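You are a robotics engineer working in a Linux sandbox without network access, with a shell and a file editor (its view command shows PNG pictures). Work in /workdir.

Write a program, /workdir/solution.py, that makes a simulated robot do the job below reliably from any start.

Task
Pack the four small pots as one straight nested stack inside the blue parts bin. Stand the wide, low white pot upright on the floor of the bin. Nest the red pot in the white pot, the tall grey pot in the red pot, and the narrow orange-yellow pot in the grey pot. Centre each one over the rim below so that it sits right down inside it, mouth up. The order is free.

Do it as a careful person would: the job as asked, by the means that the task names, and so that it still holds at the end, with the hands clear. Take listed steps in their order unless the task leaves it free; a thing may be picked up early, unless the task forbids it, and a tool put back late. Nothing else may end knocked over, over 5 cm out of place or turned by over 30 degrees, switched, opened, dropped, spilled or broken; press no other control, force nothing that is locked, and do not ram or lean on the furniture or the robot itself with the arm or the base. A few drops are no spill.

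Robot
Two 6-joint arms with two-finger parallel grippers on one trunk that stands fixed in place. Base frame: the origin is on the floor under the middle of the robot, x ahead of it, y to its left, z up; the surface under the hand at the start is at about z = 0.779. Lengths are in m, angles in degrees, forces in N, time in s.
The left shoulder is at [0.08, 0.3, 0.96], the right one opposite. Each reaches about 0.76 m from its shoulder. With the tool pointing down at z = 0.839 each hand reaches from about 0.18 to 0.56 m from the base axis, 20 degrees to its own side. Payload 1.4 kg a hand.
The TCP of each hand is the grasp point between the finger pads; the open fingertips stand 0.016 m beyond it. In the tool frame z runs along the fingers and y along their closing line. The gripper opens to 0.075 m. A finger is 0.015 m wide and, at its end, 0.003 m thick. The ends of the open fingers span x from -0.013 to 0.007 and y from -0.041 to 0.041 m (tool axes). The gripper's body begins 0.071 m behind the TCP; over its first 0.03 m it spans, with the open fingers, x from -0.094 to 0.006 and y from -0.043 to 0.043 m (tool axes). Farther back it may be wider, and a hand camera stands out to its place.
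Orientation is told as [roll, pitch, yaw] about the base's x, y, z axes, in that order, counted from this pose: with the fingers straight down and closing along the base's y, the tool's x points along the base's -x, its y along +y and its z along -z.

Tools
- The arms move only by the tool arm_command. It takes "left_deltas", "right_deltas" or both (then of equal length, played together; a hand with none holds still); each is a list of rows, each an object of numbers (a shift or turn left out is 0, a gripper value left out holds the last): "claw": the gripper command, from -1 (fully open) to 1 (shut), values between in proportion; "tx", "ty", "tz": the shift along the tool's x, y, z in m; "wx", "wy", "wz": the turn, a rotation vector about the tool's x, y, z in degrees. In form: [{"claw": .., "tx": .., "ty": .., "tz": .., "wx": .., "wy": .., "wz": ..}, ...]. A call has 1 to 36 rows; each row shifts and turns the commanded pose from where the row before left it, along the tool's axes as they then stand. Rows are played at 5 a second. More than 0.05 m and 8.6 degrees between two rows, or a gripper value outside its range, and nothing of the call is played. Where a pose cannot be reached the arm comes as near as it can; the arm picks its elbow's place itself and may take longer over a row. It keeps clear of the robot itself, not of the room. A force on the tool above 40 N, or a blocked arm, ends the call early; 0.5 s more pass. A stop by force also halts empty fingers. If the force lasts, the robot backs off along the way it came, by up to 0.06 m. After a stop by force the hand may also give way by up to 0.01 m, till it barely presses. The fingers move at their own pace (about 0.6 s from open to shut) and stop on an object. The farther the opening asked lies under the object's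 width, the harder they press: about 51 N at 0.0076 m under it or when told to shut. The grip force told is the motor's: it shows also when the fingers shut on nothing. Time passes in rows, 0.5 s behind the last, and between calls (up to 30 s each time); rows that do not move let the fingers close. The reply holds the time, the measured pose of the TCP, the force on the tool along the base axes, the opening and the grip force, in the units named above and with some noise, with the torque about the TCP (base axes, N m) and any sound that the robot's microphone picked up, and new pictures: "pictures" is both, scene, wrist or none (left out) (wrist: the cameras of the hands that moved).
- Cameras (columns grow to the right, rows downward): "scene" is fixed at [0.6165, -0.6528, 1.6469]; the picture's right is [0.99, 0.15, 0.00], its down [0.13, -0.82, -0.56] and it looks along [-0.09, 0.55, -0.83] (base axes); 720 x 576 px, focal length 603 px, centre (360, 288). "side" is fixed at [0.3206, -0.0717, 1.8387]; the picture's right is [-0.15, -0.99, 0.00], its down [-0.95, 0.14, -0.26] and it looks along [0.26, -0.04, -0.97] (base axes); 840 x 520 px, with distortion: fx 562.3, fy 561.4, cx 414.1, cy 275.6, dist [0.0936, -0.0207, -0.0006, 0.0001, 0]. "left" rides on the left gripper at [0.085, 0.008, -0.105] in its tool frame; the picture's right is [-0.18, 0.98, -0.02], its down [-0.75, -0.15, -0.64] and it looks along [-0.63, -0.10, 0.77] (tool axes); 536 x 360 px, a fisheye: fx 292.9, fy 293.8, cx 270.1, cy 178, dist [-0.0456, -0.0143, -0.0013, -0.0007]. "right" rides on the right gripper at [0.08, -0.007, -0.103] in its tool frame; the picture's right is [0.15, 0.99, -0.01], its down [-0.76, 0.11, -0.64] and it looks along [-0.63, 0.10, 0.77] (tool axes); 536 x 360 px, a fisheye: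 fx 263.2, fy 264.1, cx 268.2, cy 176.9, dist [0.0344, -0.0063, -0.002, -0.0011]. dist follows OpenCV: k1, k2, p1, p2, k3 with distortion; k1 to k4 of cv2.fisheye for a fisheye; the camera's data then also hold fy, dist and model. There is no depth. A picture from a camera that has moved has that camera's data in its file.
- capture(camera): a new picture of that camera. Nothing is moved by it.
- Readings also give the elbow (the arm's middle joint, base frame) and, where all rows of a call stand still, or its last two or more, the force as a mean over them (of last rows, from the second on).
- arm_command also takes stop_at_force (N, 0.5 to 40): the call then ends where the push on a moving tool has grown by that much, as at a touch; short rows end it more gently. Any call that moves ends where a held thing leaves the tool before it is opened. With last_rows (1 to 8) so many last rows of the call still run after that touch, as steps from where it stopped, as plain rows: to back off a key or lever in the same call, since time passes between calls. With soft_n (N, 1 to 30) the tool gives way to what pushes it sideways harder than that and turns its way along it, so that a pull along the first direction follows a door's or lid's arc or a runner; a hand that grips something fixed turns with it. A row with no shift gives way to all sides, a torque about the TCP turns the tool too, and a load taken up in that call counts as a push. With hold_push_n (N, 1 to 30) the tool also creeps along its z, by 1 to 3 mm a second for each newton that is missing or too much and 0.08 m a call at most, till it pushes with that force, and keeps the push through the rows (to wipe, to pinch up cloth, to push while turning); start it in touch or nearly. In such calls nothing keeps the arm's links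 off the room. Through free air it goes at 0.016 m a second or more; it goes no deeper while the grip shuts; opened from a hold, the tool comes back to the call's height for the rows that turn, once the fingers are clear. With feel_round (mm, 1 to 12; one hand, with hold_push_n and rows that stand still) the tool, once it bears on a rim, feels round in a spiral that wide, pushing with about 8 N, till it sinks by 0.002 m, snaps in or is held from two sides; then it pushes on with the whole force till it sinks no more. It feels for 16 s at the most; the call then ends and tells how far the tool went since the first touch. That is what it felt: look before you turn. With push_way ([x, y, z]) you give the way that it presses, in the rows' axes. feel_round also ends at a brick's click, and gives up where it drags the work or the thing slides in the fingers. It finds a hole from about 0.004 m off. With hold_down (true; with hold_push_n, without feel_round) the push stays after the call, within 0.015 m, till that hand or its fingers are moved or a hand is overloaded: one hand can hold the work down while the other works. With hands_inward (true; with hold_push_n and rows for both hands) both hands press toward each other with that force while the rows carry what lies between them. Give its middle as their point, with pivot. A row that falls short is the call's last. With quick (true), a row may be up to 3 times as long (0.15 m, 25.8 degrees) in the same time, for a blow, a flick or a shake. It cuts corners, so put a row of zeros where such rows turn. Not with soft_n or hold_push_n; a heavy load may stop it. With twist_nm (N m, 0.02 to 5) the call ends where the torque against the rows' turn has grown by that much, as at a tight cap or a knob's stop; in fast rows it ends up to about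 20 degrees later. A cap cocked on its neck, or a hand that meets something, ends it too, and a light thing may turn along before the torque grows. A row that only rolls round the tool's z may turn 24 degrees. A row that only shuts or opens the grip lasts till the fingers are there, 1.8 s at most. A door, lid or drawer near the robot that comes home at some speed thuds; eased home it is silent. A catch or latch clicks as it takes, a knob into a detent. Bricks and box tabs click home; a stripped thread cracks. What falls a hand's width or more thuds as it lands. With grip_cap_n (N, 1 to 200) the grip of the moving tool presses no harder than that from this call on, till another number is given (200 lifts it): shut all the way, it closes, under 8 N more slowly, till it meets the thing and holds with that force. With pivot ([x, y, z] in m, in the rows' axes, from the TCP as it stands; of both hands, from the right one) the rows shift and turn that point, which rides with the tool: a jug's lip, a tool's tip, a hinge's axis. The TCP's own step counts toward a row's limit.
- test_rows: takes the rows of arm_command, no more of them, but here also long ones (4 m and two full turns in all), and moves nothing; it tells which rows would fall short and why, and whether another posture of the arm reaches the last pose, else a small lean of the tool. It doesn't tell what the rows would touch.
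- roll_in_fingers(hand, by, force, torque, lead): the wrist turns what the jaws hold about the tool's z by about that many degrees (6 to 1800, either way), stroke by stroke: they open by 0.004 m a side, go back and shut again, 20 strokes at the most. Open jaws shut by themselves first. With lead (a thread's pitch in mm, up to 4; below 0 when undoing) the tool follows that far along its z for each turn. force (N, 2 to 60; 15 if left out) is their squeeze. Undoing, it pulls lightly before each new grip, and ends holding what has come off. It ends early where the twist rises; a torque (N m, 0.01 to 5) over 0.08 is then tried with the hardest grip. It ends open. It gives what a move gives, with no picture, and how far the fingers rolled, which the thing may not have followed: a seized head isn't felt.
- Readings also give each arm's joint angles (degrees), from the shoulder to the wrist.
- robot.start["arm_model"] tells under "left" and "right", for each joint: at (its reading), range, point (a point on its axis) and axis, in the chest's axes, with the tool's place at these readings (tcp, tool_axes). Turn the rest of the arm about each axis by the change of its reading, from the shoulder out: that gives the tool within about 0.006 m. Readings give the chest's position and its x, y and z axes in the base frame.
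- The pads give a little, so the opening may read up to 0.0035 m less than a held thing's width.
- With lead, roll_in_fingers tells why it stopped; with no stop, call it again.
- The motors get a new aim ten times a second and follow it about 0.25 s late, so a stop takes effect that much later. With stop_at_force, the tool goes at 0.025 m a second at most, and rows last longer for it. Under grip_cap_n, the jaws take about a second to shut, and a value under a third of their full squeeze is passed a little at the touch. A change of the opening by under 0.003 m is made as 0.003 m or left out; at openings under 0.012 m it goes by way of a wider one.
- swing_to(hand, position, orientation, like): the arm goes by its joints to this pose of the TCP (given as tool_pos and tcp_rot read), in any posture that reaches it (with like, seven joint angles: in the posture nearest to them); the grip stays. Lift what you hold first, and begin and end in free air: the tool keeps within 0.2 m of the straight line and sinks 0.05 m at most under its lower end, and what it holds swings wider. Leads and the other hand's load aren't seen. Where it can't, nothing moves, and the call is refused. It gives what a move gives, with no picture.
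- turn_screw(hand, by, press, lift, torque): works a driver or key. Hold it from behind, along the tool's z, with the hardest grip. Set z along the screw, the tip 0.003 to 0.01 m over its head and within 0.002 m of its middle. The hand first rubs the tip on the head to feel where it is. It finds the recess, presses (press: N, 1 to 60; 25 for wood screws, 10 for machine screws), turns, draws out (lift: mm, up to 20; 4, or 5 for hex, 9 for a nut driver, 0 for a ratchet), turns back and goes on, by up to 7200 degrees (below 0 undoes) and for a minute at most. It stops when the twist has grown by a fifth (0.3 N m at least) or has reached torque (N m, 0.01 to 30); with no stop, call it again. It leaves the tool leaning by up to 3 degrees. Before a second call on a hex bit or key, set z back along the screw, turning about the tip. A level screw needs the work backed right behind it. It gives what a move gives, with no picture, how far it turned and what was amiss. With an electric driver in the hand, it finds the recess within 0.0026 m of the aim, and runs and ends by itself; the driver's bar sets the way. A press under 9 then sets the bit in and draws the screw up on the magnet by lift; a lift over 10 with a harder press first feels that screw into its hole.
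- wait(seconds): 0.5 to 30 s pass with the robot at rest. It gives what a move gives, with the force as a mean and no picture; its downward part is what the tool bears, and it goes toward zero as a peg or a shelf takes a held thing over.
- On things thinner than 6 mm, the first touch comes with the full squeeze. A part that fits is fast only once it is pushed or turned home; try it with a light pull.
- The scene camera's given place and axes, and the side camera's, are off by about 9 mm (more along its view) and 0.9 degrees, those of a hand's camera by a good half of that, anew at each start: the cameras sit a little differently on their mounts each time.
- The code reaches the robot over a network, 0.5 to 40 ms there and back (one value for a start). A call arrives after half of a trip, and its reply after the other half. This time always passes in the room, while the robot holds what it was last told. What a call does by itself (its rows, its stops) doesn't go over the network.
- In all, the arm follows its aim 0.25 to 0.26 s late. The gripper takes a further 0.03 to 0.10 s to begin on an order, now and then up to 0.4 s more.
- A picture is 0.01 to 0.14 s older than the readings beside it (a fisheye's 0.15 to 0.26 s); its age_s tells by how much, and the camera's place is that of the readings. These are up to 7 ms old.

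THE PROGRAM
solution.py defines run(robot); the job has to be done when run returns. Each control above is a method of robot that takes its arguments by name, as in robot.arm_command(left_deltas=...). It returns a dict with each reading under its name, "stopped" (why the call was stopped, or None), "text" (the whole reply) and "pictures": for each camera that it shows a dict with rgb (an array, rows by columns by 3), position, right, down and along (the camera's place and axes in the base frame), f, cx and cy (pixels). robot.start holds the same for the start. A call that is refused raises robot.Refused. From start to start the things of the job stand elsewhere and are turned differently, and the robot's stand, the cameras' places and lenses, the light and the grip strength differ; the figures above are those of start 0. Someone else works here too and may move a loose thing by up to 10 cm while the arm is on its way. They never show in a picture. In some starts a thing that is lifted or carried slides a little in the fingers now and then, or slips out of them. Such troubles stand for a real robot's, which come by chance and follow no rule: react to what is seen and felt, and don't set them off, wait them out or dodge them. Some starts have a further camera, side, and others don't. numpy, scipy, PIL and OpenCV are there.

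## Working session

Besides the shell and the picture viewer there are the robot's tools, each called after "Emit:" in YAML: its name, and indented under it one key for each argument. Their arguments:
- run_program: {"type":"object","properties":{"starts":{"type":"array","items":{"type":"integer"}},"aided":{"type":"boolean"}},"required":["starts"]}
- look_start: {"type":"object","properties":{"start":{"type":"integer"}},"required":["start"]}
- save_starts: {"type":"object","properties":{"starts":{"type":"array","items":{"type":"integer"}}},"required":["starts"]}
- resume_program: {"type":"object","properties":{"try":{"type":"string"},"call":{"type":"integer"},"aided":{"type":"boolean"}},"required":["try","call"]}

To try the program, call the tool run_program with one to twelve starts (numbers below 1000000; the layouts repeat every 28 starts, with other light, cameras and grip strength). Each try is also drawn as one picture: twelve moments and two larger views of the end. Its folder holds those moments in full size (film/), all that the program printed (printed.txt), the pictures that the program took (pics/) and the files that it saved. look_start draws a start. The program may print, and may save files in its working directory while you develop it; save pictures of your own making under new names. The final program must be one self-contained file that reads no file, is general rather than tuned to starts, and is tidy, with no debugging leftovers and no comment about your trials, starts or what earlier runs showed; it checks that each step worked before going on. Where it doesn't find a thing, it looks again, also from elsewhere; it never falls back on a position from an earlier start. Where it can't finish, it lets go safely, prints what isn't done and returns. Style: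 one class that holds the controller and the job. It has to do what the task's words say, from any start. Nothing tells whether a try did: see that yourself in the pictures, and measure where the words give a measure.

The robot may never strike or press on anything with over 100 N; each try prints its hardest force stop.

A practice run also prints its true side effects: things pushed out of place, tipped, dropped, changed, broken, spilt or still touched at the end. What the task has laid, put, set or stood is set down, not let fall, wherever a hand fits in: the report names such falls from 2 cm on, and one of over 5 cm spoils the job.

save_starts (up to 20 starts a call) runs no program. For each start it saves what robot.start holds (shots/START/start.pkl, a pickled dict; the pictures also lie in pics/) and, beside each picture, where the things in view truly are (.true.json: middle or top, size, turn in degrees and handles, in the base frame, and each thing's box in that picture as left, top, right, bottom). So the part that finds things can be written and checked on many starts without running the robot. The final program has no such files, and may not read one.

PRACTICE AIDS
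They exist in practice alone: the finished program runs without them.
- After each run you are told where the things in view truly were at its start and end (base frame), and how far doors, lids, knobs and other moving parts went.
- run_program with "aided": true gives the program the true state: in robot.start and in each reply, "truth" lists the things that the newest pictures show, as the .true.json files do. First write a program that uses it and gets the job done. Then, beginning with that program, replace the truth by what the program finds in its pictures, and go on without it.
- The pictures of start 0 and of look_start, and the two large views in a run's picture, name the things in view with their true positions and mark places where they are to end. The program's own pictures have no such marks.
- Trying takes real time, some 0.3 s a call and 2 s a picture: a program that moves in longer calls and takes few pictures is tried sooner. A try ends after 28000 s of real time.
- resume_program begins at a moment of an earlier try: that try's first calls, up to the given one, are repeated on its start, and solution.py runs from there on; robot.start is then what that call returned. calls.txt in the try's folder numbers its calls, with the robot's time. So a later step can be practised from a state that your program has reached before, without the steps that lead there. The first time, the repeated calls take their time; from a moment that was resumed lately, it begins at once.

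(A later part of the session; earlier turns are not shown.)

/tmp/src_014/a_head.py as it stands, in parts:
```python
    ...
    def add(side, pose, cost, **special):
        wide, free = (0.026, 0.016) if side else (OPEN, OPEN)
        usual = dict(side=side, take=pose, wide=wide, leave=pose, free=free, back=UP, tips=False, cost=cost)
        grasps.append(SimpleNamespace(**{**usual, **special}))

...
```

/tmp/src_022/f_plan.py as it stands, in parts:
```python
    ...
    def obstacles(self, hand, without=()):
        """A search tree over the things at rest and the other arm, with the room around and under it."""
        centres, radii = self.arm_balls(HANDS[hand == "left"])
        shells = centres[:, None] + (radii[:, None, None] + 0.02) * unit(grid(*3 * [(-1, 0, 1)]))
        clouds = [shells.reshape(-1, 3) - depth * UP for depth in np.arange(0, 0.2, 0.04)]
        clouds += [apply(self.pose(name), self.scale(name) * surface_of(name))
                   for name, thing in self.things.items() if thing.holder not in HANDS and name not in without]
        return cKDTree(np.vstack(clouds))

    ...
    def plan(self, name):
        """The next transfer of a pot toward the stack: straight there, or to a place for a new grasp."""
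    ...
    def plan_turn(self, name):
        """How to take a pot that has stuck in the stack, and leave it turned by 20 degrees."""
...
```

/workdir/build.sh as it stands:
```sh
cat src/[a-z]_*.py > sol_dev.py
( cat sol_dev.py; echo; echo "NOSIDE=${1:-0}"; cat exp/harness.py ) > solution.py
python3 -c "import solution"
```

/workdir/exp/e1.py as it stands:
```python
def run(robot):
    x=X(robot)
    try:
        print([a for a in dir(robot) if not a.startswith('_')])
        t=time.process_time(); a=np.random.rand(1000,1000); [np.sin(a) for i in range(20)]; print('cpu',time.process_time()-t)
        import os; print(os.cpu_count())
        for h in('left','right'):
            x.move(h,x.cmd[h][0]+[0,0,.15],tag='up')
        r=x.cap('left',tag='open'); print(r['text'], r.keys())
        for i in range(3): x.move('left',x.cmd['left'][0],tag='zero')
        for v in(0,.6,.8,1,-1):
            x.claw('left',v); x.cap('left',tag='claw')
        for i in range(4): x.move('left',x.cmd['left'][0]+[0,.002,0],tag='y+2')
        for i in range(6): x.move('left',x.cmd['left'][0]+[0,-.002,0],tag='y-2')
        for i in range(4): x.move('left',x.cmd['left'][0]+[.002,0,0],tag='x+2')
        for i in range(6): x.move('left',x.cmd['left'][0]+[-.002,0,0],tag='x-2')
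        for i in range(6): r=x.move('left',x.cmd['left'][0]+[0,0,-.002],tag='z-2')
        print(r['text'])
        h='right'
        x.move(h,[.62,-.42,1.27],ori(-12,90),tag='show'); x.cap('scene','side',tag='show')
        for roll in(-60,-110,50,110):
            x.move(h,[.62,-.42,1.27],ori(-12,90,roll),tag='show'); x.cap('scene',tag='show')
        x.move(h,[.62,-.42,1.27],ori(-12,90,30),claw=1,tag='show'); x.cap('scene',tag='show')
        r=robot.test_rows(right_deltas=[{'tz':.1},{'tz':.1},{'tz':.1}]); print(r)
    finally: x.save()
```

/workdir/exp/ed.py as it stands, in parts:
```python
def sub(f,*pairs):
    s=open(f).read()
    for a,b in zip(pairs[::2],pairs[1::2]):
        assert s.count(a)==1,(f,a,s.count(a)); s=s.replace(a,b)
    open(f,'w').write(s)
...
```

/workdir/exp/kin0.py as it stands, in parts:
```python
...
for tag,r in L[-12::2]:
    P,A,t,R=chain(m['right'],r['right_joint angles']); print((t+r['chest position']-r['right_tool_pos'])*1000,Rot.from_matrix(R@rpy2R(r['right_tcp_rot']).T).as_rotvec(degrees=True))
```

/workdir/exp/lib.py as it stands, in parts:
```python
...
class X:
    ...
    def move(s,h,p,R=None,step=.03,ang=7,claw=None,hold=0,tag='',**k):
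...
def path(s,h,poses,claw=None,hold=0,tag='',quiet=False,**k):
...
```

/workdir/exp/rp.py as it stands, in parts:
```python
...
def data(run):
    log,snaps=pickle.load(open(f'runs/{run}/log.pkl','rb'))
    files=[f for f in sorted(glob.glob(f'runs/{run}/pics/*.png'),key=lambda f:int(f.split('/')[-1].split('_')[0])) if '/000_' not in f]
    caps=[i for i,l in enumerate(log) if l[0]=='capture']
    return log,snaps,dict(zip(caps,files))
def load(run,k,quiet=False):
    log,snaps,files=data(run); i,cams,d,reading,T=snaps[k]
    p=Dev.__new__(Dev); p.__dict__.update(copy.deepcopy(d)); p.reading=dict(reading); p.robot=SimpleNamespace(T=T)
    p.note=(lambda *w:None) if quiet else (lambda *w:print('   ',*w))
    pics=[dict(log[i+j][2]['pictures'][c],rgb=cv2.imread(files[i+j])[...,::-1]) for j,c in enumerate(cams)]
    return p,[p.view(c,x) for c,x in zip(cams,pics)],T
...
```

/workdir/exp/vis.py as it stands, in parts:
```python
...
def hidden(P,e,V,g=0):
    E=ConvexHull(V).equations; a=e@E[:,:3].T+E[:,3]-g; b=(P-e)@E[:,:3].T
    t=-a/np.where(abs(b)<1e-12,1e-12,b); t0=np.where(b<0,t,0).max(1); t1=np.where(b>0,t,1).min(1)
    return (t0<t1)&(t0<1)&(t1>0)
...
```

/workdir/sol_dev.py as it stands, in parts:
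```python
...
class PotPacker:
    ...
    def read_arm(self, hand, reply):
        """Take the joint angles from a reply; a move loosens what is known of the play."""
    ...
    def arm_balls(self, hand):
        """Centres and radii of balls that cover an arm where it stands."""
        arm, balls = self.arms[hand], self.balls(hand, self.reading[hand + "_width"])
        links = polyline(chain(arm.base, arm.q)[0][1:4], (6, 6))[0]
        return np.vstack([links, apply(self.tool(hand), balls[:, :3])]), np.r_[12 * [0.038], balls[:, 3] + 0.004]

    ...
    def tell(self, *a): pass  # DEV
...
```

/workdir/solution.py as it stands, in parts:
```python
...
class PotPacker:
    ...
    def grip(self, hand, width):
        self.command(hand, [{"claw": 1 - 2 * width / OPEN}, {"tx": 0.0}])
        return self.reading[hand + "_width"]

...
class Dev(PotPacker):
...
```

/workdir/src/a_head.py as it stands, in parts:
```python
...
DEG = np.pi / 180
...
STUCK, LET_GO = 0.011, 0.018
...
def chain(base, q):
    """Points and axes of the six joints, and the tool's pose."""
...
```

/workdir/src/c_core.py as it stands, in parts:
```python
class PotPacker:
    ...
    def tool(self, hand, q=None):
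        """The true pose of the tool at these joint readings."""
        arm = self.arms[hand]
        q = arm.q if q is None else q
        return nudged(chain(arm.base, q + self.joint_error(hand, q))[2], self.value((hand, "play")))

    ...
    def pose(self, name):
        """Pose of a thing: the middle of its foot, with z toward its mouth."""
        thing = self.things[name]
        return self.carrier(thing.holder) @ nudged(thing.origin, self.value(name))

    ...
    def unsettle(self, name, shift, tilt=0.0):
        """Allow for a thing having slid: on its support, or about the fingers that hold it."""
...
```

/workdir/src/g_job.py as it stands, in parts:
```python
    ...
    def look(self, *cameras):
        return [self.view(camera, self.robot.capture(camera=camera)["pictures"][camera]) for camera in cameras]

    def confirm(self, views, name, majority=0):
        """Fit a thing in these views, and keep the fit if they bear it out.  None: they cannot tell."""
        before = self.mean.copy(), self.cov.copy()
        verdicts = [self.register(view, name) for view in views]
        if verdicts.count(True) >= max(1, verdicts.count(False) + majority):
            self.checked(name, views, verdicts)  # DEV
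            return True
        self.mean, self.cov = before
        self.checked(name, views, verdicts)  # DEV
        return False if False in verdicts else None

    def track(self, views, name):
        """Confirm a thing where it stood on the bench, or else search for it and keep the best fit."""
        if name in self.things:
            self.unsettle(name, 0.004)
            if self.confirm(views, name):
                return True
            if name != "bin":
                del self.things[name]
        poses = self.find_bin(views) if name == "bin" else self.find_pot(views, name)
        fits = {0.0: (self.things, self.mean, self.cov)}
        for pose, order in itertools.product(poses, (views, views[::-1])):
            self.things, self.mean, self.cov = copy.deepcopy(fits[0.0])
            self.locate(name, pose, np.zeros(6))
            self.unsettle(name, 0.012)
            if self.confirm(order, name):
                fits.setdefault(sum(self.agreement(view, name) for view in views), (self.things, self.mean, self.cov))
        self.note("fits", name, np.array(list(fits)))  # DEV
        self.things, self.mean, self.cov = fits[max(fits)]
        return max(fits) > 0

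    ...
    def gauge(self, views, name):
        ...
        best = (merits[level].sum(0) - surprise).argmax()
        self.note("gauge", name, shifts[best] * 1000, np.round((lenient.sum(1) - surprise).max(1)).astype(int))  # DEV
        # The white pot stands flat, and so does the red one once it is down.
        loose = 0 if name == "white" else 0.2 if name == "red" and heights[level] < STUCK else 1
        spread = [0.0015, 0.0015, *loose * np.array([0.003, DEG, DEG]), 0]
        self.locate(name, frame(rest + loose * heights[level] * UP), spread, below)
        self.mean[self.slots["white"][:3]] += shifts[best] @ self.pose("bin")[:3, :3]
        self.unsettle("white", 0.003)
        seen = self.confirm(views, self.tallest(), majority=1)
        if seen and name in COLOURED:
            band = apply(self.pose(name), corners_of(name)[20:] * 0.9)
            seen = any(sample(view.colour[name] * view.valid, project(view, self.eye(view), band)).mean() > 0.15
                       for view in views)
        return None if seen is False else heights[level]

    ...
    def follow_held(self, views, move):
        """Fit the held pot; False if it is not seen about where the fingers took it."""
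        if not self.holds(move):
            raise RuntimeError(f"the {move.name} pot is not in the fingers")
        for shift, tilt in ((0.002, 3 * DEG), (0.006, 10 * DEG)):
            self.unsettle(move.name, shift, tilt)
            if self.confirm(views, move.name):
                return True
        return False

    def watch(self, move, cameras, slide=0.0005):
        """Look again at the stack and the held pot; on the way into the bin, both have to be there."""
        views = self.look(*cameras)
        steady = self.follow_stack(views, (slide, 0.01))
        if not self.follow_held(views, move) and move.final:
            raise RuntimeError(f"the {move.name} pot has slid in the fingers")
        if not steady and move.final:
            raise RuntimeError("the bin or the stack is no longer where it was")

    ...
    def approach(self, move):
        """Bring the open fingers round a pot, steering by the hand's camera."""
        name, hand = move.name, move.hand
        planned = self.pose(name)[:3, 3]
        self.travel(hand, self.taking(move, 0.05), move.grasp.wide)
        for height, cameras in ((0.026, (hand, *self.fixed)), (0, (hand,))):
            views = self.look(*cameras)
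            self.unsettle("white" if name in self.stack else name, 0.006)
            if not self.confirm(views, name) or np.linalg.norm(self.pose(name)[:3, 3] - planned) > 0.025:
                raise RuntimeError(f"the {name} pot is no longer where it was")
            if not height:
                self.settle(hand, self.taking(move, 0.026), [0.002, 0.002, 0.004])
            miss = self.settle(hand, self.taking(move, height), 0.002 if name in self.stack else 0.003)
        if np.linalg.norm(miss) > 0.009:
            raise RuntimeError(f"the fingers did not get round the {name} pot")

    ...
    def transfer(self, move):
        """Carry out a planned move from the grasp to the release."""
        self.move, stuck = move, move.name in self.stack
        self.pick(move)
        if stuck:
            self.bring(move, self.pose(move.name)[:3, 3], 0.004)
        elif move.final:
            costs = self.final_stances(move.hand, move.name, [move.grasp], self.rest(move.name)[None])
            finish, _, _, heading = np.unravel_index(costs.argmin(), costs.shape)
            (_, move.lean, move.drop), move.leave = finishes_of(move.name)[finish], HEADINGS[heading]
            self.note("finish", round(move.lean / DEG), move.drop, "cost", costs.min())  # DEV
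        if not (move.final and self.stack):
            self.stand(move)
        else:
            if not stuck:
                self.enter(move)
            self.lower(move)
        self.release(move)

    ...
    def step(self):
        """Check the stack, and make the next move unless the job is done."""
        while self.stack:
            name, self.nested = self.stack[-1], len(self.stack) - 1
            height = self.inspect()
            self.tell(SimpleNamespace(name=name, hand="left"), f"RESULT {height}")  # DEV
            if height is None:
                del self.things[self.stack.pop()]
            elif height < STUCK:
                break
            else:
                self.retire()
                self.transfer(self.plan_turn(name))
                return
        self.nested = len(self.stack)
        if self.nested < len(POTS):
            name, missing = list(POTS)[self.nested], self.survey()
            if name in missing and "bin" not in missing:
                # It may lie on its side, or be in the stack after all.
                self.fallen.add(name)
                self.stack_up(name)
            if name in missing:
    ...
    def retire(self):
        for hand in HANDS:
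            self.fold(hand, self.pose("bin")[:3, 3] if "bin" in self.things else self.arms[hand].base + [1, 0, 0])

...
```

View /workdir/v/a.png

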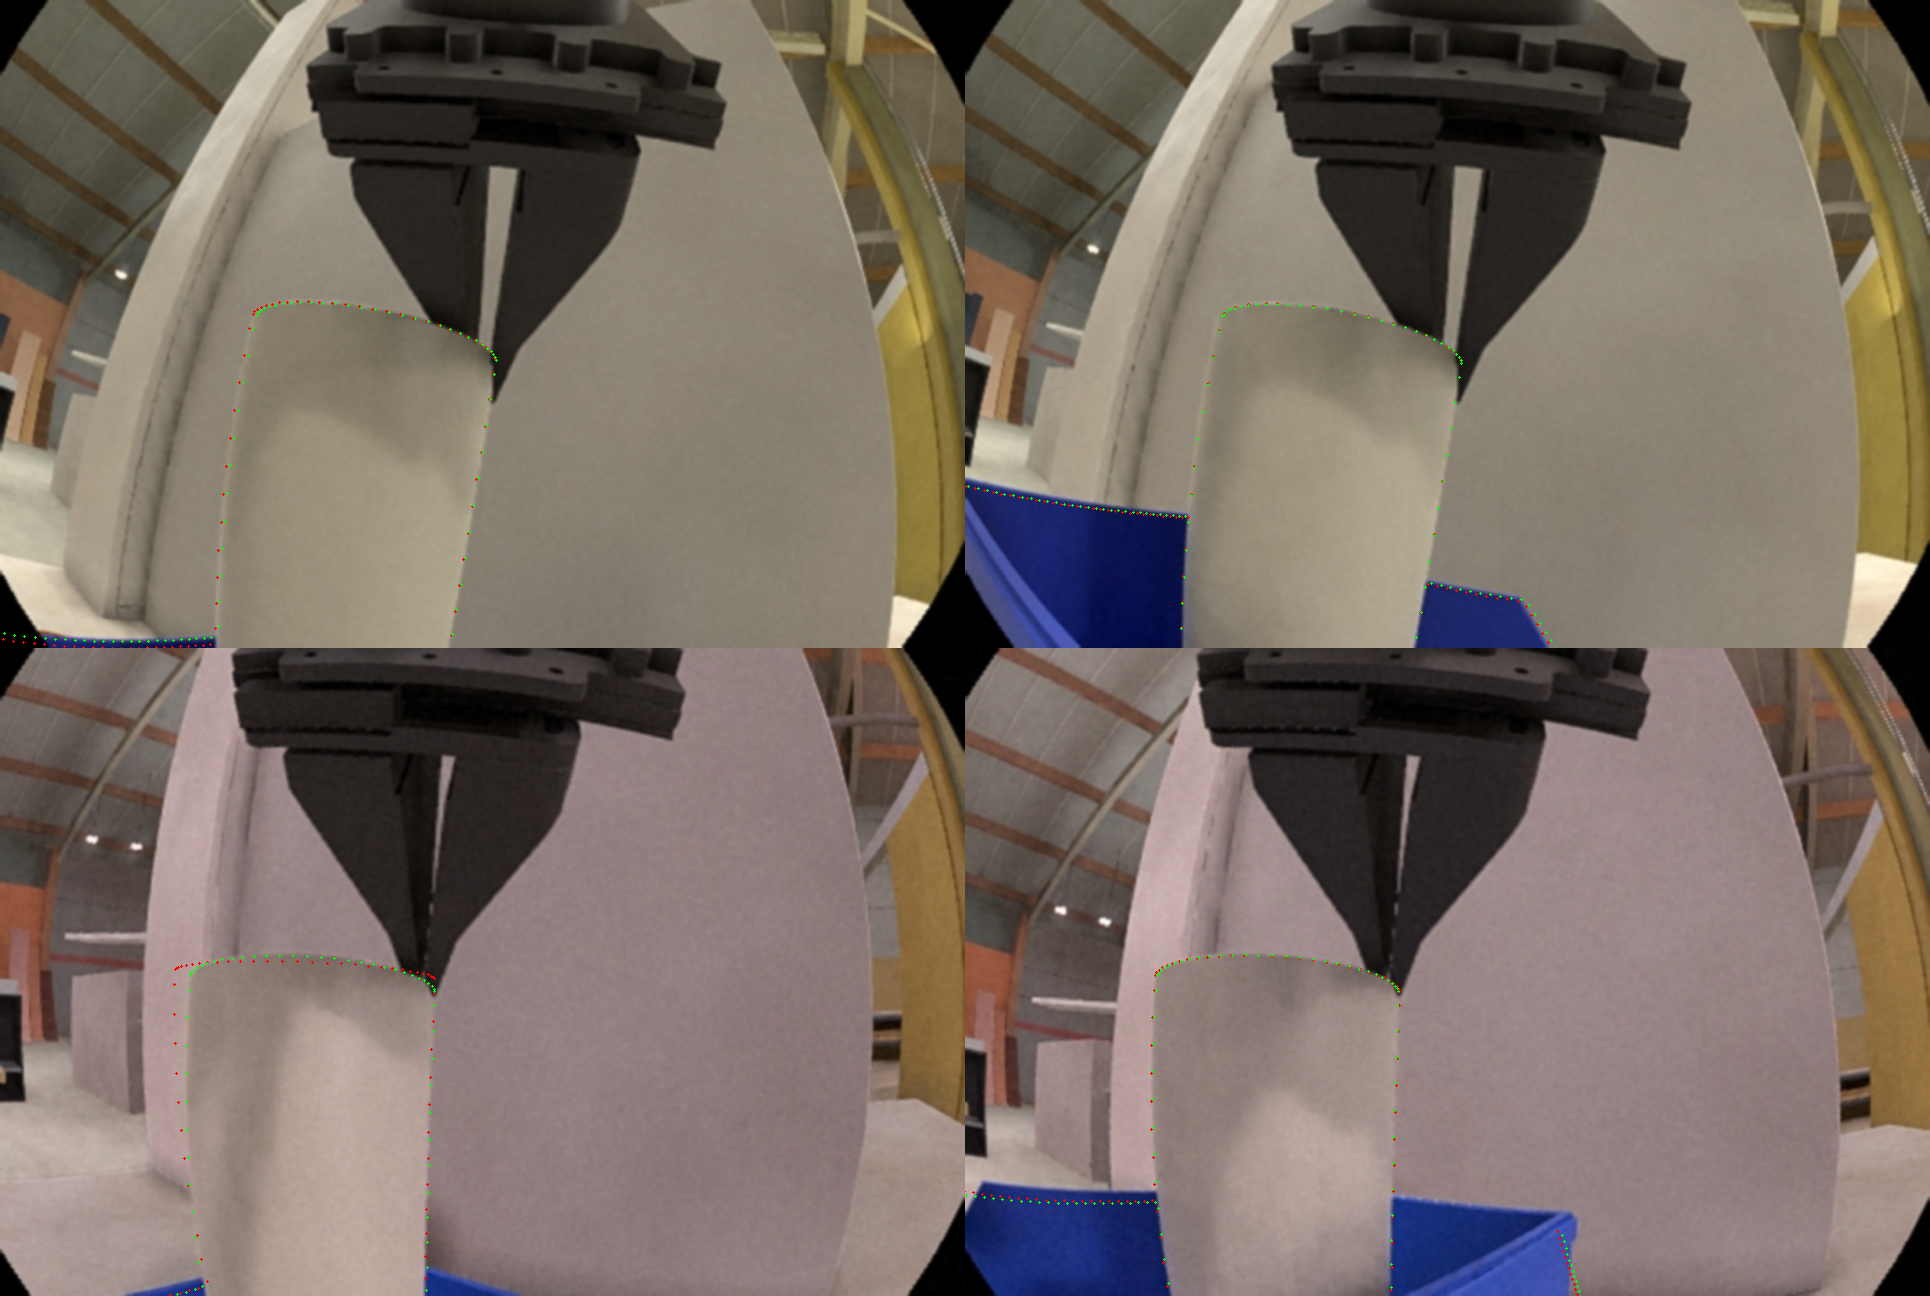

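```bash
cd /workdir && cat > /tmp/q.py <<'EOF'
import sys; sys.path[:0]=['exp']
from rp import *
log,snaps,_=data('022_start92')
p,views,T=load('022_start92',6,True)
for i in(37,38,39,40,41,42,43,44):
    n,k,r=log[i]; print(i,n,len(k.get('right_deltas',[])),r['text'][:330].replace('\n',' | ')); print('    ',r.get('right_tool_pos'),r.get('right_joint angles'))
print('left q',p.arms['left'].q/DEG,'base',p.arms['left'].base,p.arms['right'].base)
print(chain(p.arms['left'].base,p.arms['left'].q)[0],p.tool('left')[:3,3],p.tool('right')[:3,3])
c,r=p.arm_balls('left')
for i in(36,37,40):
    p.read_arm('right',log[i][2]); c2,r2=p.arm_balls('right'); d=np.linalg.norm(c[:,None]-c2,axis=2)-r[:,None]-r2; k=np.unravel_index(d.argmin(),d.shape); print(i,d.min(),k,c[k[0]],c2[k[1]])
EOF
python3 /tmp/q.py; grep -l "fell short" runs/0{1,2}*/printed.txt
```

```text
37 arm_command 30 clock: 109.2 | left_tool_pos: [0.2186, 0.1521, 1.0155] | left_tcp_rot: [-0.1, -41.7, -43.0] | left_wrist_force: [-0.2, 1.4, -1.2] | left_torque: [-0.14, 0.02, 0.01] | left_width: 0.0749 | left_gripper_force: 0.0 | left_joint angles: [42.9, -41.2, 0.0, 129.9, 49.6, 89.8, -0.1] | left_elbow: [-0.053, 0.4051, 1.1591] | right_tool_pos: [0.2752, 0.096
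     [0.2752, 0.0967, 0.8977] [63.0, 26.1, 0.0, 92.7, 36.9, 104.5, 44.1]
38 wait 0 clock: 110.3 | left_tool_pos: [0.2186, 0.1521, 1.0155] | left_tcp_rot: [-0.1, -41.7, -43.0] | left_wrist_force: [0.1, 2.1, 0.5] | left_mean force: [-0.52, 1.8, -0.38] | left_torque: [-0.19, 0.08, 0.01] | left_width: 0.0749 | left_gripper_force: 0.1 | left_joint angles: [42.9, -41.2, 0.0, 129.9, 49.6, 89.8, -0.1] | left_elbow: [-0.053, 0.4051, 1.1
     [0.2752, 0.0967, 0.8976] [63.0, 26.1, 0.0, 92.7, 36.9, 104.5, 44.1]
39 swing_to 0 clock: 111.0 | left_tool_pos: [0.2186, 0.1521, 1.0154] | left_tcp_rot: [-0.1, -41.7, -43.0] | left_wrist_force: [-1.5, 2.4, -1.1] | left_torque: [-0.12, 0.0, 0.01] | left_width: 0.0749 | left_gripper_force: 0.1 | left_joint angles: [42.9, -41.2, 0.0, 129.9, 49.6, 89.8, -0.1] | left_elbow: [-0.053, 0.4051, 1.1591] | right_tool_pos: [0.2749, 0.0954
     [0.2749, 0.0954, 0.8964] [63.0, 26.2, 0.0, 92.7, 37.1, 104.6, 44.1]
40 arm_command 36 clock: 112.0 | left_tool_pos: [0.2192, 0.1514, 1.0165] | left_tcp_rot: [-0.2, -42.0, -42.9] | left_wrist_force: [0.5, 2.1, -1.4] | left_torque: [-0.1, -0.01, 0.01] | left_width: 0.0749 | left_gripper_force: 0.0 | left_joint angles: [42.9, -41.1, 0.0, 129.8, 49.4, 89.8, 0.0] | left_elbow: [-0.053, 0.4051, 1.1591] | right_tool_pos: [0.2721, 0.0887,
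     [0.2721, 0.0887, 0.9081] [62.9, 25.7, 0.0, 90.2, 42.2, 104.4, 44.1]
41 wait 0 clock: 113.1 | left_tool_pos: [0.2192, 0.1514, 1.0163] | left_tcp_rot: [-0.2, -41.9, -42.9] | left_wrist_force: [-1.1, 0.7, -0.6] | left_mean force: [-0.3, 1.06, -0.69] | left_torque: [-0.08, -0.03, 0.02] | left_width: 0.0749 | left_gripper_force: 0.0 | left_joint angles: [42.9, -41.1, 0.0, 129.8, 49.4, 89.8, 0.0] | left_elbow: [-0.0518, 0.404, 1
     [0.2735, 0.0915, 0.9114] [62.9, 25.7, 0.0, 89.6, 42.1, 104.5, 44.1]
42 swing_to 0 clock: 113.8 | left_tool_pos: [0.2192, 0.1514, 1.0163] | left_tcp_rot: [-0.2, -41.9, -42.9] | left_wrist_force: [-0.8, 1.6, -0.5] | left_torque: [-0.05, -0.01, 0.02] | left_width: 0.0749 | left_gripper_force: 0.0 | left_joint angles: [42.9, -41.1, 0.0, 129.8, 49.4, 89.8, 0.0] | left_elbow: [-0.0518, 0.404, 1.159] | right_tool_pos: [0.2732, 0.0897
     [0.2732, 0.0897, 0.9106] [62.9, 25.7, 0.0, 89.6, 42.5, 104.5, 44.1]
43 arm_command 24 clock: 119.2 | left_tool_pos: [0.2201, 0.1521, 1.0161] | left_tcp_rot: [0.2, -41.9, -42.9] | left_wrist_force: [-0.4, 0.2, -1.0] | left_torque: [-0.01, -0.01, 0.06] | left_width: 0.0749 | left_gripper_force: 0.1 | left_joint angles: [42.9, -41.1, 0.0, 129.8, 49.4, 90.2, 0.0] | left_elbow: [-0.0518, 0.404, 1.159] | right_tool_pos: [0.4197, 0.1195,
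     [0.4197, 0.1195, 0.8331] [48.2, 49.8, 0.0, 70.1, 28.9, 90.3, 16.7]
44 arm_command 4 clock: 120.5 | left_tool_pos: [0.2201, 0.1521, 1.0161] | left_tcp_rot: [0.2, -41.9, -42.9] | left_wrist_force: [-0.3, 1.6, -0.7] | left_torque: [-0.06, -0.05, 0.09] | left_width: 0.0749 | left_gripper_force: 0.0 | left_joint angles: [42.9, -41.1, 0.0, 129.8, 49.4, 90.2, 0.0] | left_elbow: [-0.0518, 0.404, 1.159] | right_tool_pos: [0.4189, 0.1206,
     [0.4189, 0.1206, 0.8344] [48.2, 50.0, 0.0, 69.4, 29.6, 89.9, 16.5]
left q [-42.818 -40.737 129.938  49.997   0.171   0.215] base [0.06 0.3  0.96] [ 0.06 -0.3   0.96]
[[ 0.06   0.3    0.96 ]
 [ 0.074  0.286  0.96 ]
 [-0.052  0.403  1.16 ]
 [ 0.127  0.237  1.223]
 [ 0.163  0.205  1.167]
 [ 0.163  0.205  1.167]] [0.213 0.156 1.011] [0.283 0.09  0.838]
36 0.027108198936325878 (np.int64(45), np.int64(63)) [0.196 0.111 1.082] [0.215 0.041 1.067]
37 0.024808171300399057 (np.int64(47), np.int64(63)) [0.195 0.109 1.107] [0.216 0.042 1.131]
40 0.02751068925094581 (np.int64(45), np.int64(62)) [0.196 0.111 1.082] [0.247 0.057 1.078]
runs/012_start14/printed.txt
runs/018_start24/printed.txt
runs/022_start92/printed.txt
```

```bash
cd /workdir && cat > /tmp/e.py <<'EOF'
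import sys; sys.path[:0]=['exp']
from ed import *
g='src/g_job.py'
sub(g,'''    def confirm(self, views, name, majority=0):
        """Fit a thing in these views, and keep the fit if they bear it out.  None: they cannot tell."""''',
'''    def confirm(self, views, name, odds=1):
        """Fit a thing in these views, and keep the fit if they bear it out at these odds.  None: they cannot tell."""''',
'max(1, verdicts.count(False) + majority)','max(1, odds * verdicts.count(False))',
'majority=1)','odds=2)',
'''            self.unsettle(name, 0.004)
            if self.confirm(views, name):''','''            self.unsettle(name, 0.004)
            if self.confirm(views, name, odds=2):''',
'''        """Fit the held pot; False if it is not seen about where the fingers took it."""''','''        """Fit the held pot.  False: it is not about where the fingers took it; None: it is hidden."""''',
'''            if self.confirm(views, move.name):
                return True
        return False
''','''            seen = self.confirm(views, move.name)
            if seen is not False:
                break
        return seen
''',
'if not self.follow_held(views, move) and move.final:','if self.follow_held(views, move) is False and move.final:',
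'''        for height, cameras in ((0.026, (hand, *self.fixed)), (0, (hand,))):
            views = self.look(*cameras)
            self.unsettle("white" if name in self.stack else name, 0.006)
            if not self.confirm(views, name) or np.linalg.norm(self.pose(name)[:3, 3] - planned) > 0.025:
''','''        for height, cameras in ((0.026, self.fixed), (0, ())):
            close, *others = self.look(hand, *cameras)
            self.unsettle("white" if name in self.stack else name, 0.006)
            seen = self.confirm([close], name)
            if seen is not False:
                seen = self.confirm(others, name) or seen or not others
            if not seen or np.linalg.norm(self.pose(name)[:3, 3] - planned) > 0.025:
''',
'''            elif height < STUCK:
                break
            else:
                self.retire()
                self.transfer(self.plan_turn(name))
''','''            elif height < STUCK and (name not in self.fallen or name == "orange"):
                break
            else:
                # A pot that has stuck, or that fell in and can still be grasped, is set down anew.
                self.fallen.discard(name)
                self.retire()
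                self.transfer(self.plan(name) if name == "white" else self.plan_turn(name))
''')
sub('src/f_plan.py','(radii[:, None, None] + 0.02)','(radii[:, None, None] + 0.045)')
EOF
python3 /tmp/e.py; sh build.sh 1; cat exp/x_stuck.py; cat exp/t2.py; grep -v -e settle -e ' fit ' runs/022_start104/log.txt | cut -c1-200 | grep -e TELL -e plan -e finish -e spot | head -20
```

```text
_enter,_turn=Dev.enter,Dev.plan_turn
def enter(s,m):
    if m.name=='orange':
        T=s.robot.T; R=s.pose('orange'); now=np.arctan2(R[1,0],R[0,0])
        rel=T['orange']['yaw']+(m.leave-now)/DEG-T['grey']['yaw']
        m.leave+=min(((t-rel+18)%36-18 for t in(14,18,22)),key=abs)*DEG
    _enter(s,m)
def plan_turn(s,n):
    m=_turn(s,n); s.turns=getattr(s,'turns',0)+1
    if s.turns<4: m.leave=m.take
    return m
Dev.enter,Dev.plan_turn=enter,plan_turn
import sys,os,pickle,time; sys.path[:0]=['exp','.']
from vis import loadtruth
from sol_dev import *
np.set_printoptions(precision=2,suppress=True,linewidth=220)
EDGES=[(-4,.394),(-1,.455),(44,.49),(2,.315),(3,.47),(-1,.408),(43.5,.48),(44.5,.451),(44,.141),(-51.5,.491),(6.5,.326),(5,.4),(-38.5,.475),(-6,.459),(-42,.323),(6,.458),(-5,.449),(3,.247),(-5,.372),(0,.418),(5,.467),(-2,.421),(38,.484),(-39.5,.477),(-2,.456),(41.5,.472),(-2,.452),(6.5,.472)]
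def make(s):
    st=pickle.load(open(f'shots/{s}/start.pkl','rb')); T=loadtruth(s)
    p=PotPacker(SimpleNamespace(start=st)); p.note=lambda *w: print('   ',*w)
    z=T['red']['foot_top_z'][0]; p.believe('bench',[.001],[z])
    p.believe(('bin','scale'),[.001],[T['tote']['size'][1]/.212])
    p.locate('bin',frame([*T['tote']['top'][:2],z],about(2,T['tote']['yaw']*DEG)),np.zeros(6))
    for n in POTS: p.locate(n,frame([*T[n]['centre'][:2],z]),np.zeros(6))
    pass
    a,o=EDGES[int(s)%28]; p.edge=frame(o*about(2,a*DEG)[:,0],about(2,a*DEG)); p.ground=np.vstack([apply(np.linalg.inv(p.edge)@p.pose(n),corners_of(n)) for n in p.things])
    for h in HANDS:
        w=p.pose('bin')[:3,3]-p.arms[h].base; p.arms[h].q=np.r_[np.arctan2(w[1],w[0]),FOLDED[1:]]
    return p
if __name__=='__main__':
  for s in sys.argv[1:]:
    t0=time.time(); p=make(s); print('start',s); p.spot=p.choose_spot(); spot=p.rest('white'); z=p.bench()
    for n in POTS:
        z+=BELOW[n][1]
        for k in range(4):
            try: m=p.plan(n)
            except RuntimeError as e: print('   FAIL',e); break
            if m.final: break
            p.locate(n,frame(m.spot),np.zeros(6))
        p.locate(n,frame([*spot[:2],z]),np.zeros(6))
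    print('    %.0fs'%(time.time()-t0),flush=True)
#9 spot [-1.     0.333  0.   ] 67.78205083300816
#9 plan white left final tilt 61 side -1 tipx 12 gcost 1.5 pick 1.8 total 18.6 direct 18.6
#20 TELL lifted white est [-185.7  224.6   16.8] true [-187.  225.   14.] tilt 1 0 rel 6.0 bin [0.747, 0.054, 0.843] F [4.5, 0.3, -2.4] w 0.0061 q [ -8.  28. 124. -34.  -2.   5.]
#20 finish 32 0.009 cost 17.978479470171436
#25 TELL hover white est [-12.3  12.7 136.5] true [-13.  12. 136.] tilt 9 0 rel -2.0 bin [0.747, 0.054, 0.843] F [-2.6, 0.8, -2.0] w 0.0061 q [-24.  63.  36.  12. -10.   2.]
#29 TELL hover white est [-15.1  10.9  63.2] true [-15.  10.  64.] tilt 5 0 rel -2.0 bin [0.747, 0.054, 0.843] F [13.8, -5.4, -0.3] w 0.0061 q [-25.  70.  35.  11. -10.   1.]
#30 TELL down white est [-17.5  18.6  30.9] true [-16.  17.  32.] tilt 29 0 rel -4.0 bin [0.747, 0.054, 0.843] F [-1.6, 0.3, 1.9] w 0.0061 q [-17.  69.  42.   5.  10. -21.]
#36 TELL RESULT 0.0 white est [-14.3  -7.6   5. ] true [-13.  -9.   3.] tilt 0 0 rel 16.0 bin [0.745, 0.054, 0.843] F [7.0, -3.0, 0.8] w 0.075 q [-19.  46.  53.  56.   2.  -0.]
#40 plan red right [ 0.56  -0.056  0.785] tilt 37 side 1 tipx 1 gcost 0.2 pick 0.4 total 31.2 direct 2991.4
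#50 TELL lifted red est [-128.3 -348.1    8.5] true [-124. -349.    8.] tilt 1 0 rel 14.0 white [0.732, 0.045, 0.814] F [0.8, 0.3, -3.1] w 0.0026 q [  4.  38.  84.  19.  -1. -10.]
#53 TELL hover red est [-167.2  -98.4   20.9] true [-165. -101.   22.] tilt 1 0 rel 6.0 white [0.732, 0.045, 0.814] F [-9.4, -6.2, -0.4] w 0.0026 q [ 30.  41.  77.  24.  -1. -11.]
#54 TELL down red est [-169.1  -99.8   -4.7] true [-167. -101.   -3.] tilt 1 0 rel 7.0 white [0.732, 0.045, 0.814] F [-0.3, -0.6, 1.7] w 0.0026 q [ 30.  42.  81.  19.  -2. -12.]
#61 TELL RESULT 0.0 white est [-14.1  -7.4   5. ] true [-13.  -9.   3.] tilt 0 0 rel 16.0 bin [0.745, 0.054, 0.843] F [-6.4, 2.5, -2.3] w 0.075 q [-19.  46.  54.  56.   2.  -1.]
#65 plan red left final tilt 65 side 1 tipx 15 gcost 2.0 pick 2.2 total 26.1 direct 26.1
#75 TELL lifted red est [-168.8  -97.     7.6] true [-168.  -97.    7.] tilt 1 0 rel 6.0 white [0.732, 0.045, 0.814] F [-1.0, -0.4, -2.9] w 0.0063 q [-31.  45.  93. -23.   0.  -6.]
#75 finish 0 0.018 cost 21.503319479216337
#86 TELL hover red est [ 0.1 -0.1 53.6] true [ 1.  0. 54.] tilt 0 0 rel -14.0 white [0.732, 0.045, 0.814] F [7.4, -2.7, 0.0] w 0.0061 q [-18.  67.  38.   9.  -3.  -7.]
#90 TELL entered red est [ 0.   1.4 33.9] true [-1.  0. 35.] tilt 1 0 rel -14.0 white [0.732, 0.045, 0.814] F [-2.4, 1.2, 0.9] w 0.0061 q [-18.  67.  44.   4.  -3.  -7.]
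#91 TELL down red est [-1.9 -0.3 21.2] true [-1.  0. 22.] tilt 1 0 rel -13.0 white [0.732, 0.046, 0.814] F [-10.2, 4.1, -0.3] w 0.0061 q [-19.  68.  43.   4.  -4.  -7.]
#97 TELL RESULT -0.004 red est [0.4 0.3 3.1] true [0. 0. 4.] tilt 0 0 rel -14.0 white [0.733, 0.045, 0.814] F [-0.2, 0.9, -2.1] w 0.075 q [-20.  46.  54.  56.   2.  -1.]
```

```bash
cd /workdir && sed -i 's/        self.move, stuck = move, move.name in self.stack$/        self.move, stuck = move, move.name in self.stack[1:]/' src/g_job.py && grep -n "stuck = move" src/g_job.py && sh build.sh 0 && export OMP_NUM_THREADS=1; (timeout 560 python3 exp/t2.py $(seq 0 13) > /tmp/t2a.txt 2>&1 & timeout 560 python3 exp/t2.py $(seq 14 27) > /tmp/t2b.txt 2>&1; wait); cat /tmp/t2a.txt /tmp/t2b.txt | awk '/^start/{printf "\n%s:",$2} /plan/{for(i=1;i<=NF;i++) if($i=="total") t=$(i+1); printf " %s-%s%s %s |",$2,substr($3,1,1),($4=="final"?"":" RELAY"),t} /FAIL/{printf " FAIL"}'
```

```text
284:        self.move, stuck = move, move.name in self.stack[1:]

0: white-r 1.0 | red-r 1.3 | grey-r 2.6 | orange-r 9.0 |
1: white-r 3.3 | red-r 1.6 | grey-r 3.2 | orange-l 4.8 |
2: white-l 0.4 | red-l 0.7 | grey-l 2.0 | orange-l 1.1 |
3: white-l 0.9 | red-l 1.1 | grey-l 3.6 | orange-l 1.0 |
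4: white-l 4.4 | red-r 1.1 | grey-r 3.5 | orange-l 9.9 |
5: white-l 1.7 | red-l 1.9 | grey-r 3.3 | orange-l 2.0 |
6: white-l 0.5 | red-l 2.8 | grey-l 1.7 | orange-l 0.6 |
7: white-l 1.0 | red-l 0.9 | grey-l 0.7 | orange-l 0.4 |
8: white-r 0.6 | red-r 1.4 | grey-l 4.8 | orange-r 1.9 |
9: white-r 1.9 | red-r 0.6 | grey-r 1.2 | orange-r 5.9 |
10: white-l 1.2 | red-l 1.3 | grey-r RELAY 7.0 | grey-l 0.6 | orange-l 1.6 |
11: white-l 1.0 | red-r 1.3 | grey-r 2.0 | orange-l 1.9 |
12: white-r 1.6 | red-r 0.5 | grey-r 0.8 | orange-r 2.8 |
13: white-l 4.3 | red-r 1.0 | grey-r 2.3 | orange-l 4.0 |
14: white-l 12.3 | red-r 0.7 | grey-r 0.9 | orange-r 3.4 |
15: white-l 11.2 | red-l 12.3 | grey-r 5.7 | orange-l 2.9 |
16: white-l RELAY 7.9 | white-r 2.6 | red-r 0.9 | grey-r 1.2 | orange-l 33.8 |
17: white-r 0.9 | red-r 0.3 | grey-r 0.4 | orange-r 3.7 |
18: white-r 3.0 | red-r 0.8 | grey-r 1.0 | orange-r 1.5 |
19: white-l 2.3 | red-r 0.7 | grey-r 2.9 | orange-l 5.9 |
20: white-l 19.1 | red-r RELAY 32.1 | red-l 27.4 | grey-r RELAY 9.2 | grey-l 3.8 | orange-l 4.4 |
21: white-l 3.0 | red-r 2.3 | grey-r 3.4 | orange-l 4.4 |
22: white-l 0.6 | red-l 0.5 | grey-l 1.4 | orange-l 1.6 |
23: white-r 0.7 | red-r 0.3 | grey-r 0.6 | orange-r 1.3 |
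24: white-l 1.0 | red-r 0.9 | grey-r 3.6 | orange-l 17.2 |
25: white-l 1.0 | red-l 0.7 | grey-l 1.4 | orange-l 0.6 |
26: white-l RELAY 6.4 | white-r 1.8 | red-r 1.2 | grey-r 3.2 | orange-l 226.5 |
27: white-l 1.3 | red-r 1.5 | grey-r 3.7 | orange-l 5.3 |
```

```bash
cd /workdir && cat > exp/x_drop.py <<'EOF'

_tell=Dev.tell
def tell(s,m,tag):
    _tell(s,m,tag)
    if tag=='hover' and m.final and m.name not in s.__dict__.setdefault('done',set()):
        s.done.add(m.name); s.grip(m.hand,m.grasp.wide); s.grip(m.hand,0 if m.grasp.side else .046)
        raise RuntimeError('FORCED slip')
Dev.tell=tell
EOF
sh build.sh 1; cat exp/x_drop.py >> solution.py
```

```text
(no output)
```

Emit:
run_program:
  starts: [24,92,93,91,104,15,1,5]
  aided: true

```text
start 24: the program ran to its end; ended at 470 s after 297 calls; force stops 0; side effects: oil pot was dropped, not set down; oil pot was let fall 12 cm into its place; picture: runs/023_start24/film.png
truly, at the start (base frame, m): oil pot middle [0.588, 0.357, 0.813], turned -10.0 degrees; tote top [0.578, 0.019, 0.791], turned -95.0 degrees; spare pot middle [0.521, -0.165, 0.823], turned -130.0 degrees; brush jar middle [0.752, -0.093, 0.843], turned 101.0 degrees; resin pot middle [0.815, 0.155, 0.828], turned -76.0 degrees; parts bin middle [0.578, 0.019, 0.847], turned -95.0 degrees
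truly, at the end (base frame, m): oil pot middle [0.56, 0.021, 0.817], turned -82.0 degrees; tote top [0.578, 0.021, 0.791], turned -95.0 degrees; spare pot middle [0.56, 0.021, 0.831], turned -86.0 degrees; brush jar middle [0.559, 0.02, 0.873], turned -143.0 degrees; resin pot middle [0.559, 0.02, 0.878], turned -108.0 degrees; parts bin middle [0.578, 0.021, 0.847], turned -95.0 degrees
Setback: FORCED slip
Setback: the red pot is no longer where it was
Setback: FORCED slip
Setback: stopped in row 6 (right hand): the held thing left the tool; the commanded pose is now the measured one
Setback: FORCED slip
Setback: FORCED slip
The four pots are nested in the bin.

start 92: the program ran to its end; ended at 313 s after 219 calls; force stops 0; side effects: oil pot was dropped, not set down; oil pot was let fall 12 cm into its place; picture: runs/023_start92/film.png
truly, at the start (base frame, m): oil pot middle [0.314, 0.113, 0.795], turned -21.0 degrees; tote top [0.498, -0.092, 0.774], turned -30.0 degrees; spare pot middle [0.683, -0.145, 0.805], turned 69.0 degrees; brush jar middle [0.714, 0.07, 0.825], turned 141.0 degrees; resin pot middle [0.518, 0.187, 0.81], turned -28.0 degrees; parts bin middle [0.498, -0.092, 0.826], turned -30.0 degrees
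truly, at the end (base frame, m): oil pot middle [0.482, -0.102, 0.799], turned -107.0 degrees; tote top [0.497, -0.09, 0.774], turned -30.0 degrees; spare pot middle [0.482, -0.102, 0.813], turned 104.0 degrees; brush jar middle [0.481, -0.103, 0.855], turned 125.0 degrees; resin pot middle [0.481, -0.103, 0.861], turned -54.0 degrees; parts bin middle [0.497, -0.09, 0.826], turned -30.0 degrees
Setback: FORCED slip
Setback: FORCED slip
Setback: FORCED slip
Setback: FORCED slip
The four pots are nested in the bin.

start 93: the program ran to its end; ended at 293 s after 213 calls; force stops 0; side effects: oil pot was dropped, not set down; oil pot was let fall 11 cm into its place; picture: runs/023_start93/film.png
truly, at the start (base frame, m): oil pot middle [0.662, -0.308, 0.814], turned 138.0 degrees; tote top [0.502, -0.436, 0.793], turned 102.0 degrees; spare pot middle [0.308, -0.716, 0.824], turned 123.0 degrees; brush jar middle [0.474, -0.754, 0.844], turned 123.0 degrees; resin pot middle [0.699, -0.537, 0.829], turned 150.0 degrees; parts bin middle [0.502, -0.436, 0.849], turned 102.0 degrees
truly, at the end (base frame, m): oil pot middle [0.514, -0.425, 0.818], turned 96.0 degrees; tote top [0.501, -0.436, 0.793], turned 103.0 degrees; spare pot middle [0.514, -0.425, 0.832], turned -179.0 degrees; brush jar middle [0.512, -0.425, 0.875], turned -170.0 degrees; resin pot middle [0.512, -0.425, 0.88], turned 153.0 degrees; parts bin middle [0.501, -0.436, 0.849], turned 103.0 degrees
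Setback: FORCED slip
Setback: FORCED slip
Setback: FORCED slip
Setback: FORCED slip
The four pots are nested in the bin.

start 91: the program ran to its end; ended at 306 s after 215 calls; force stops 0; side effects: oil pot was dropped, not set down; oil pot was let fall 10 cm into its place; picture: runs/023_start91/film.png
truly, at the start (base frame, m): oil pot middle [0.138, 0.827, 0.801], turned 116.0 degrees; tote top [0.316, 0.492, 0.78], turned -59.0 degrees; spare pot middle [0.594, 0.337, 0.811], turned -169.0 degrees; brush jar middle [0.556, 0.561, 0.831], turned 84.0 degrees; resin pot middle [0.225, 0.767, 0.816], turned -3.0 degrees; parts bin middle [0.316, 0.492, 0.831], turned -59.0 degrees
truly, at the end (base frame, m): oil pot middle [0.297, 0.481, 0.805], turned 144.0 degrees; tote top [0.316, 0.492, 0.78], turned -59.0 degrees; spare pot middle [0.297, 0.481, 0.819], turned -75.0 degrees; brush jar middle [0.296, 0.481, 0.861], turned 121.0 degrees; resin pot middle [0.296, 0.481, 0.867], turned -21.0 degrees; parts bin middle [0.316, 0.492, 0.831], turned -59.0 degrees
Setback: FORCED slip
Setback: FORCED slip
Setback: FORCED slip
Setback: FORCED slip
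The four pots are nested in the bin.

start 104: the program ran to its end; ended at 367 s after 257 calls; force stops 0; side effects: oil pot was dropped, not set down; oil pot was let fall 13 cm into its place; picture: runs/023_start104/film.png
truly, at the start (base frame, m): oil pot middle [0.563, 0.282, 0.81], turned -160.0 degrees; tote top [0.747, 0.054, 0.789], turned 20.0 degrees; spare pot middle [0.612, -0.303, 0.82], turned -126.0 degrees; brush jar middle [0.683, -0.153, 0.84], turned -178.0 degrees; resin pot middle [0.748, 0.259, 0.825], turned 110.0 degrees
truly, at the end (base frame, m): oil pot middle [0.739, 0.06, 0.814], turned -163.0 degrees; tote top [0.742, 0.053, 0.789], turned 18.0 degrees; spare pot middle [0.739, 0.06, 0.828], turned -81.0 degrees; brush jar middle [0.737, 0.062, 0.87], turned -116.0 degrees; resin pot middle [0.737, 0.063, 0.875], turned 101.0 degrees
Setback: FORCED slip
Setback: no hand can bring the white pot to the stack
Setback: FORCED slip
Setback: the fingers did not get round the red pot
Setback: FORCED slip
Setback: FORCED slip
The four pots are nested in the bin.

start 15: the program ran to its end; ended at 363 s after 251 calls; force stops 0; side effects: oil pot was dropped, not set down; oil pot was let fall 13 cm into its place; picture: runs/023_start15/film.png
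truly, at the start (base frame, m): oil pot middle [0.506, 0.245, 0.811], turned -137.0 degrees; tote top [0.724, 0.061, 0.79], turned 81.0 degrees; spare pot middle [0.599, -0.136, 0.821], turned 37.0 degrees; brush jar middle [0.773, -0.256, 0.841], turned 112.0 degrees; resin pot middle [0.679, 0.294, 0.826], turned 12.0 degrees; parts bin middle [0.724, 0.061, 0.845], turned 81.0 degrees
truly, at the end (base frame, m): oil pot middle [0.715, 0.075, 0.815], turned -134.0 degrees; tote top [0.723, 0.06, 0.79], turned 81.0 degrees; spare pot middle [0.715, 0.075, 0.829], turned 87.0 degrees; brush jar middle [0.714, 0.076, 0.871], turned 159.0 degrees; resin pot middle [0.714, 0.076, 0.876], turned 13.0 degrees
Setback: FORCED slip
Setback: no hand can bring the white pot to the stack
Setback: FORCED slip
Setback: FORCED slip
Setback: FORCED slip
The four pots are nested in the bin.

start 1: the program ran to its end; ended at 407 s after 282 calls; force stops 0; side effects: oil pot was dropped, not set down; oil pot was let fall 11 cm into its place; picture: runs/023_start1/film.png
truly, at the start (base frame, m): oil pot middle [0.554, 0.092, 0.812], turned -36.0 degrees; tote top [0.559, -0.192, 0.791], turned 108.0 degrees; spare pot middle [0.653, -0.388, 0.822], turned -171.0 degrees; brush jar middle [0.762, -0.301, 0.842], turned -146.0 degrees; resin pot middle [0.768, 0.124, 0.827], turned 71.0 degrees; parts bin middle [0.559, -0.192, 0.847], turned 108.0 degrees
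truly, at the end (base frame, m): oil pot middle [0.588, -0.184, 0.816], turned -77.0 degrees; tote top [0.558, -0.192, 0.791], turned 108.0 degrees; spare pot middle [0.588, -0.185, 0.83], turned -141.0 degrees; brush jar middle [0.59, -0.185, 0.871], turned -115.0 degrees; resin pot middle [0.59, -0.185, 0.876], turned 27.0 degrees; parts bin middle [0.558, -0.192, 0.847], turned 108.0 degrees
Setback: the white pot is no longer where it was
Setback: FORCED slip
Setback: FORCED slip
Setback: FORCED slip
Setback: FORCED slip
Setback: the fingers missed the orange pot
The four pots are nested in the bin.

start 5: the program ran to its end; ended at 415 s after 302 calls; force stops 0; side effects: oil pot was dropped, not set down; oil pot was let fall 13 cm into its place; picture: runs/023_start5/film.png
truly, at the start (base frame, m): oil pot middle [0.488, 0.384, 0.799], turned -9.0 degrees; tote top [0.633, 0.117, 0.777], turned 3.0 degrees; spare pot middle [0.561, -0.107, 0.809], turned -132.0 degrees; brush jar middle [0.696, -0.102, 0.829], turned -32.0 degrees; resin pot middle [0.623, 0.284, 0.814], turned -95.0 degrees
truly, at the end (base frame, m): oil pot middle [0.634, 0.101, 0.803], turned -62.0 degrees; tote top [0.633, 0.117, 0.777], turned 3.0 degrees; spare pot middle [0.634, 0.101, 0.817], turned -136.0 degrees; brush jar middle [0.633, 0.1, 0.859], turned 4.0 degrees; resin pot middle [0.633, 0.101, 0.861], turned -68.0 degrees; parts bin middle [0.633, 0.117, 0.832], turned 3.0 degrees
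Setback: FORCED slip
Setback: stopped in row 5 (left hand): the held thing left the tool; the commanded pose is now the measured one
Setback: FORCED slip
Setback: the fingers missed the grey pot
Setback: FORCED slip
Setback: FORCED slip
The four pots are nested in the bin.
```

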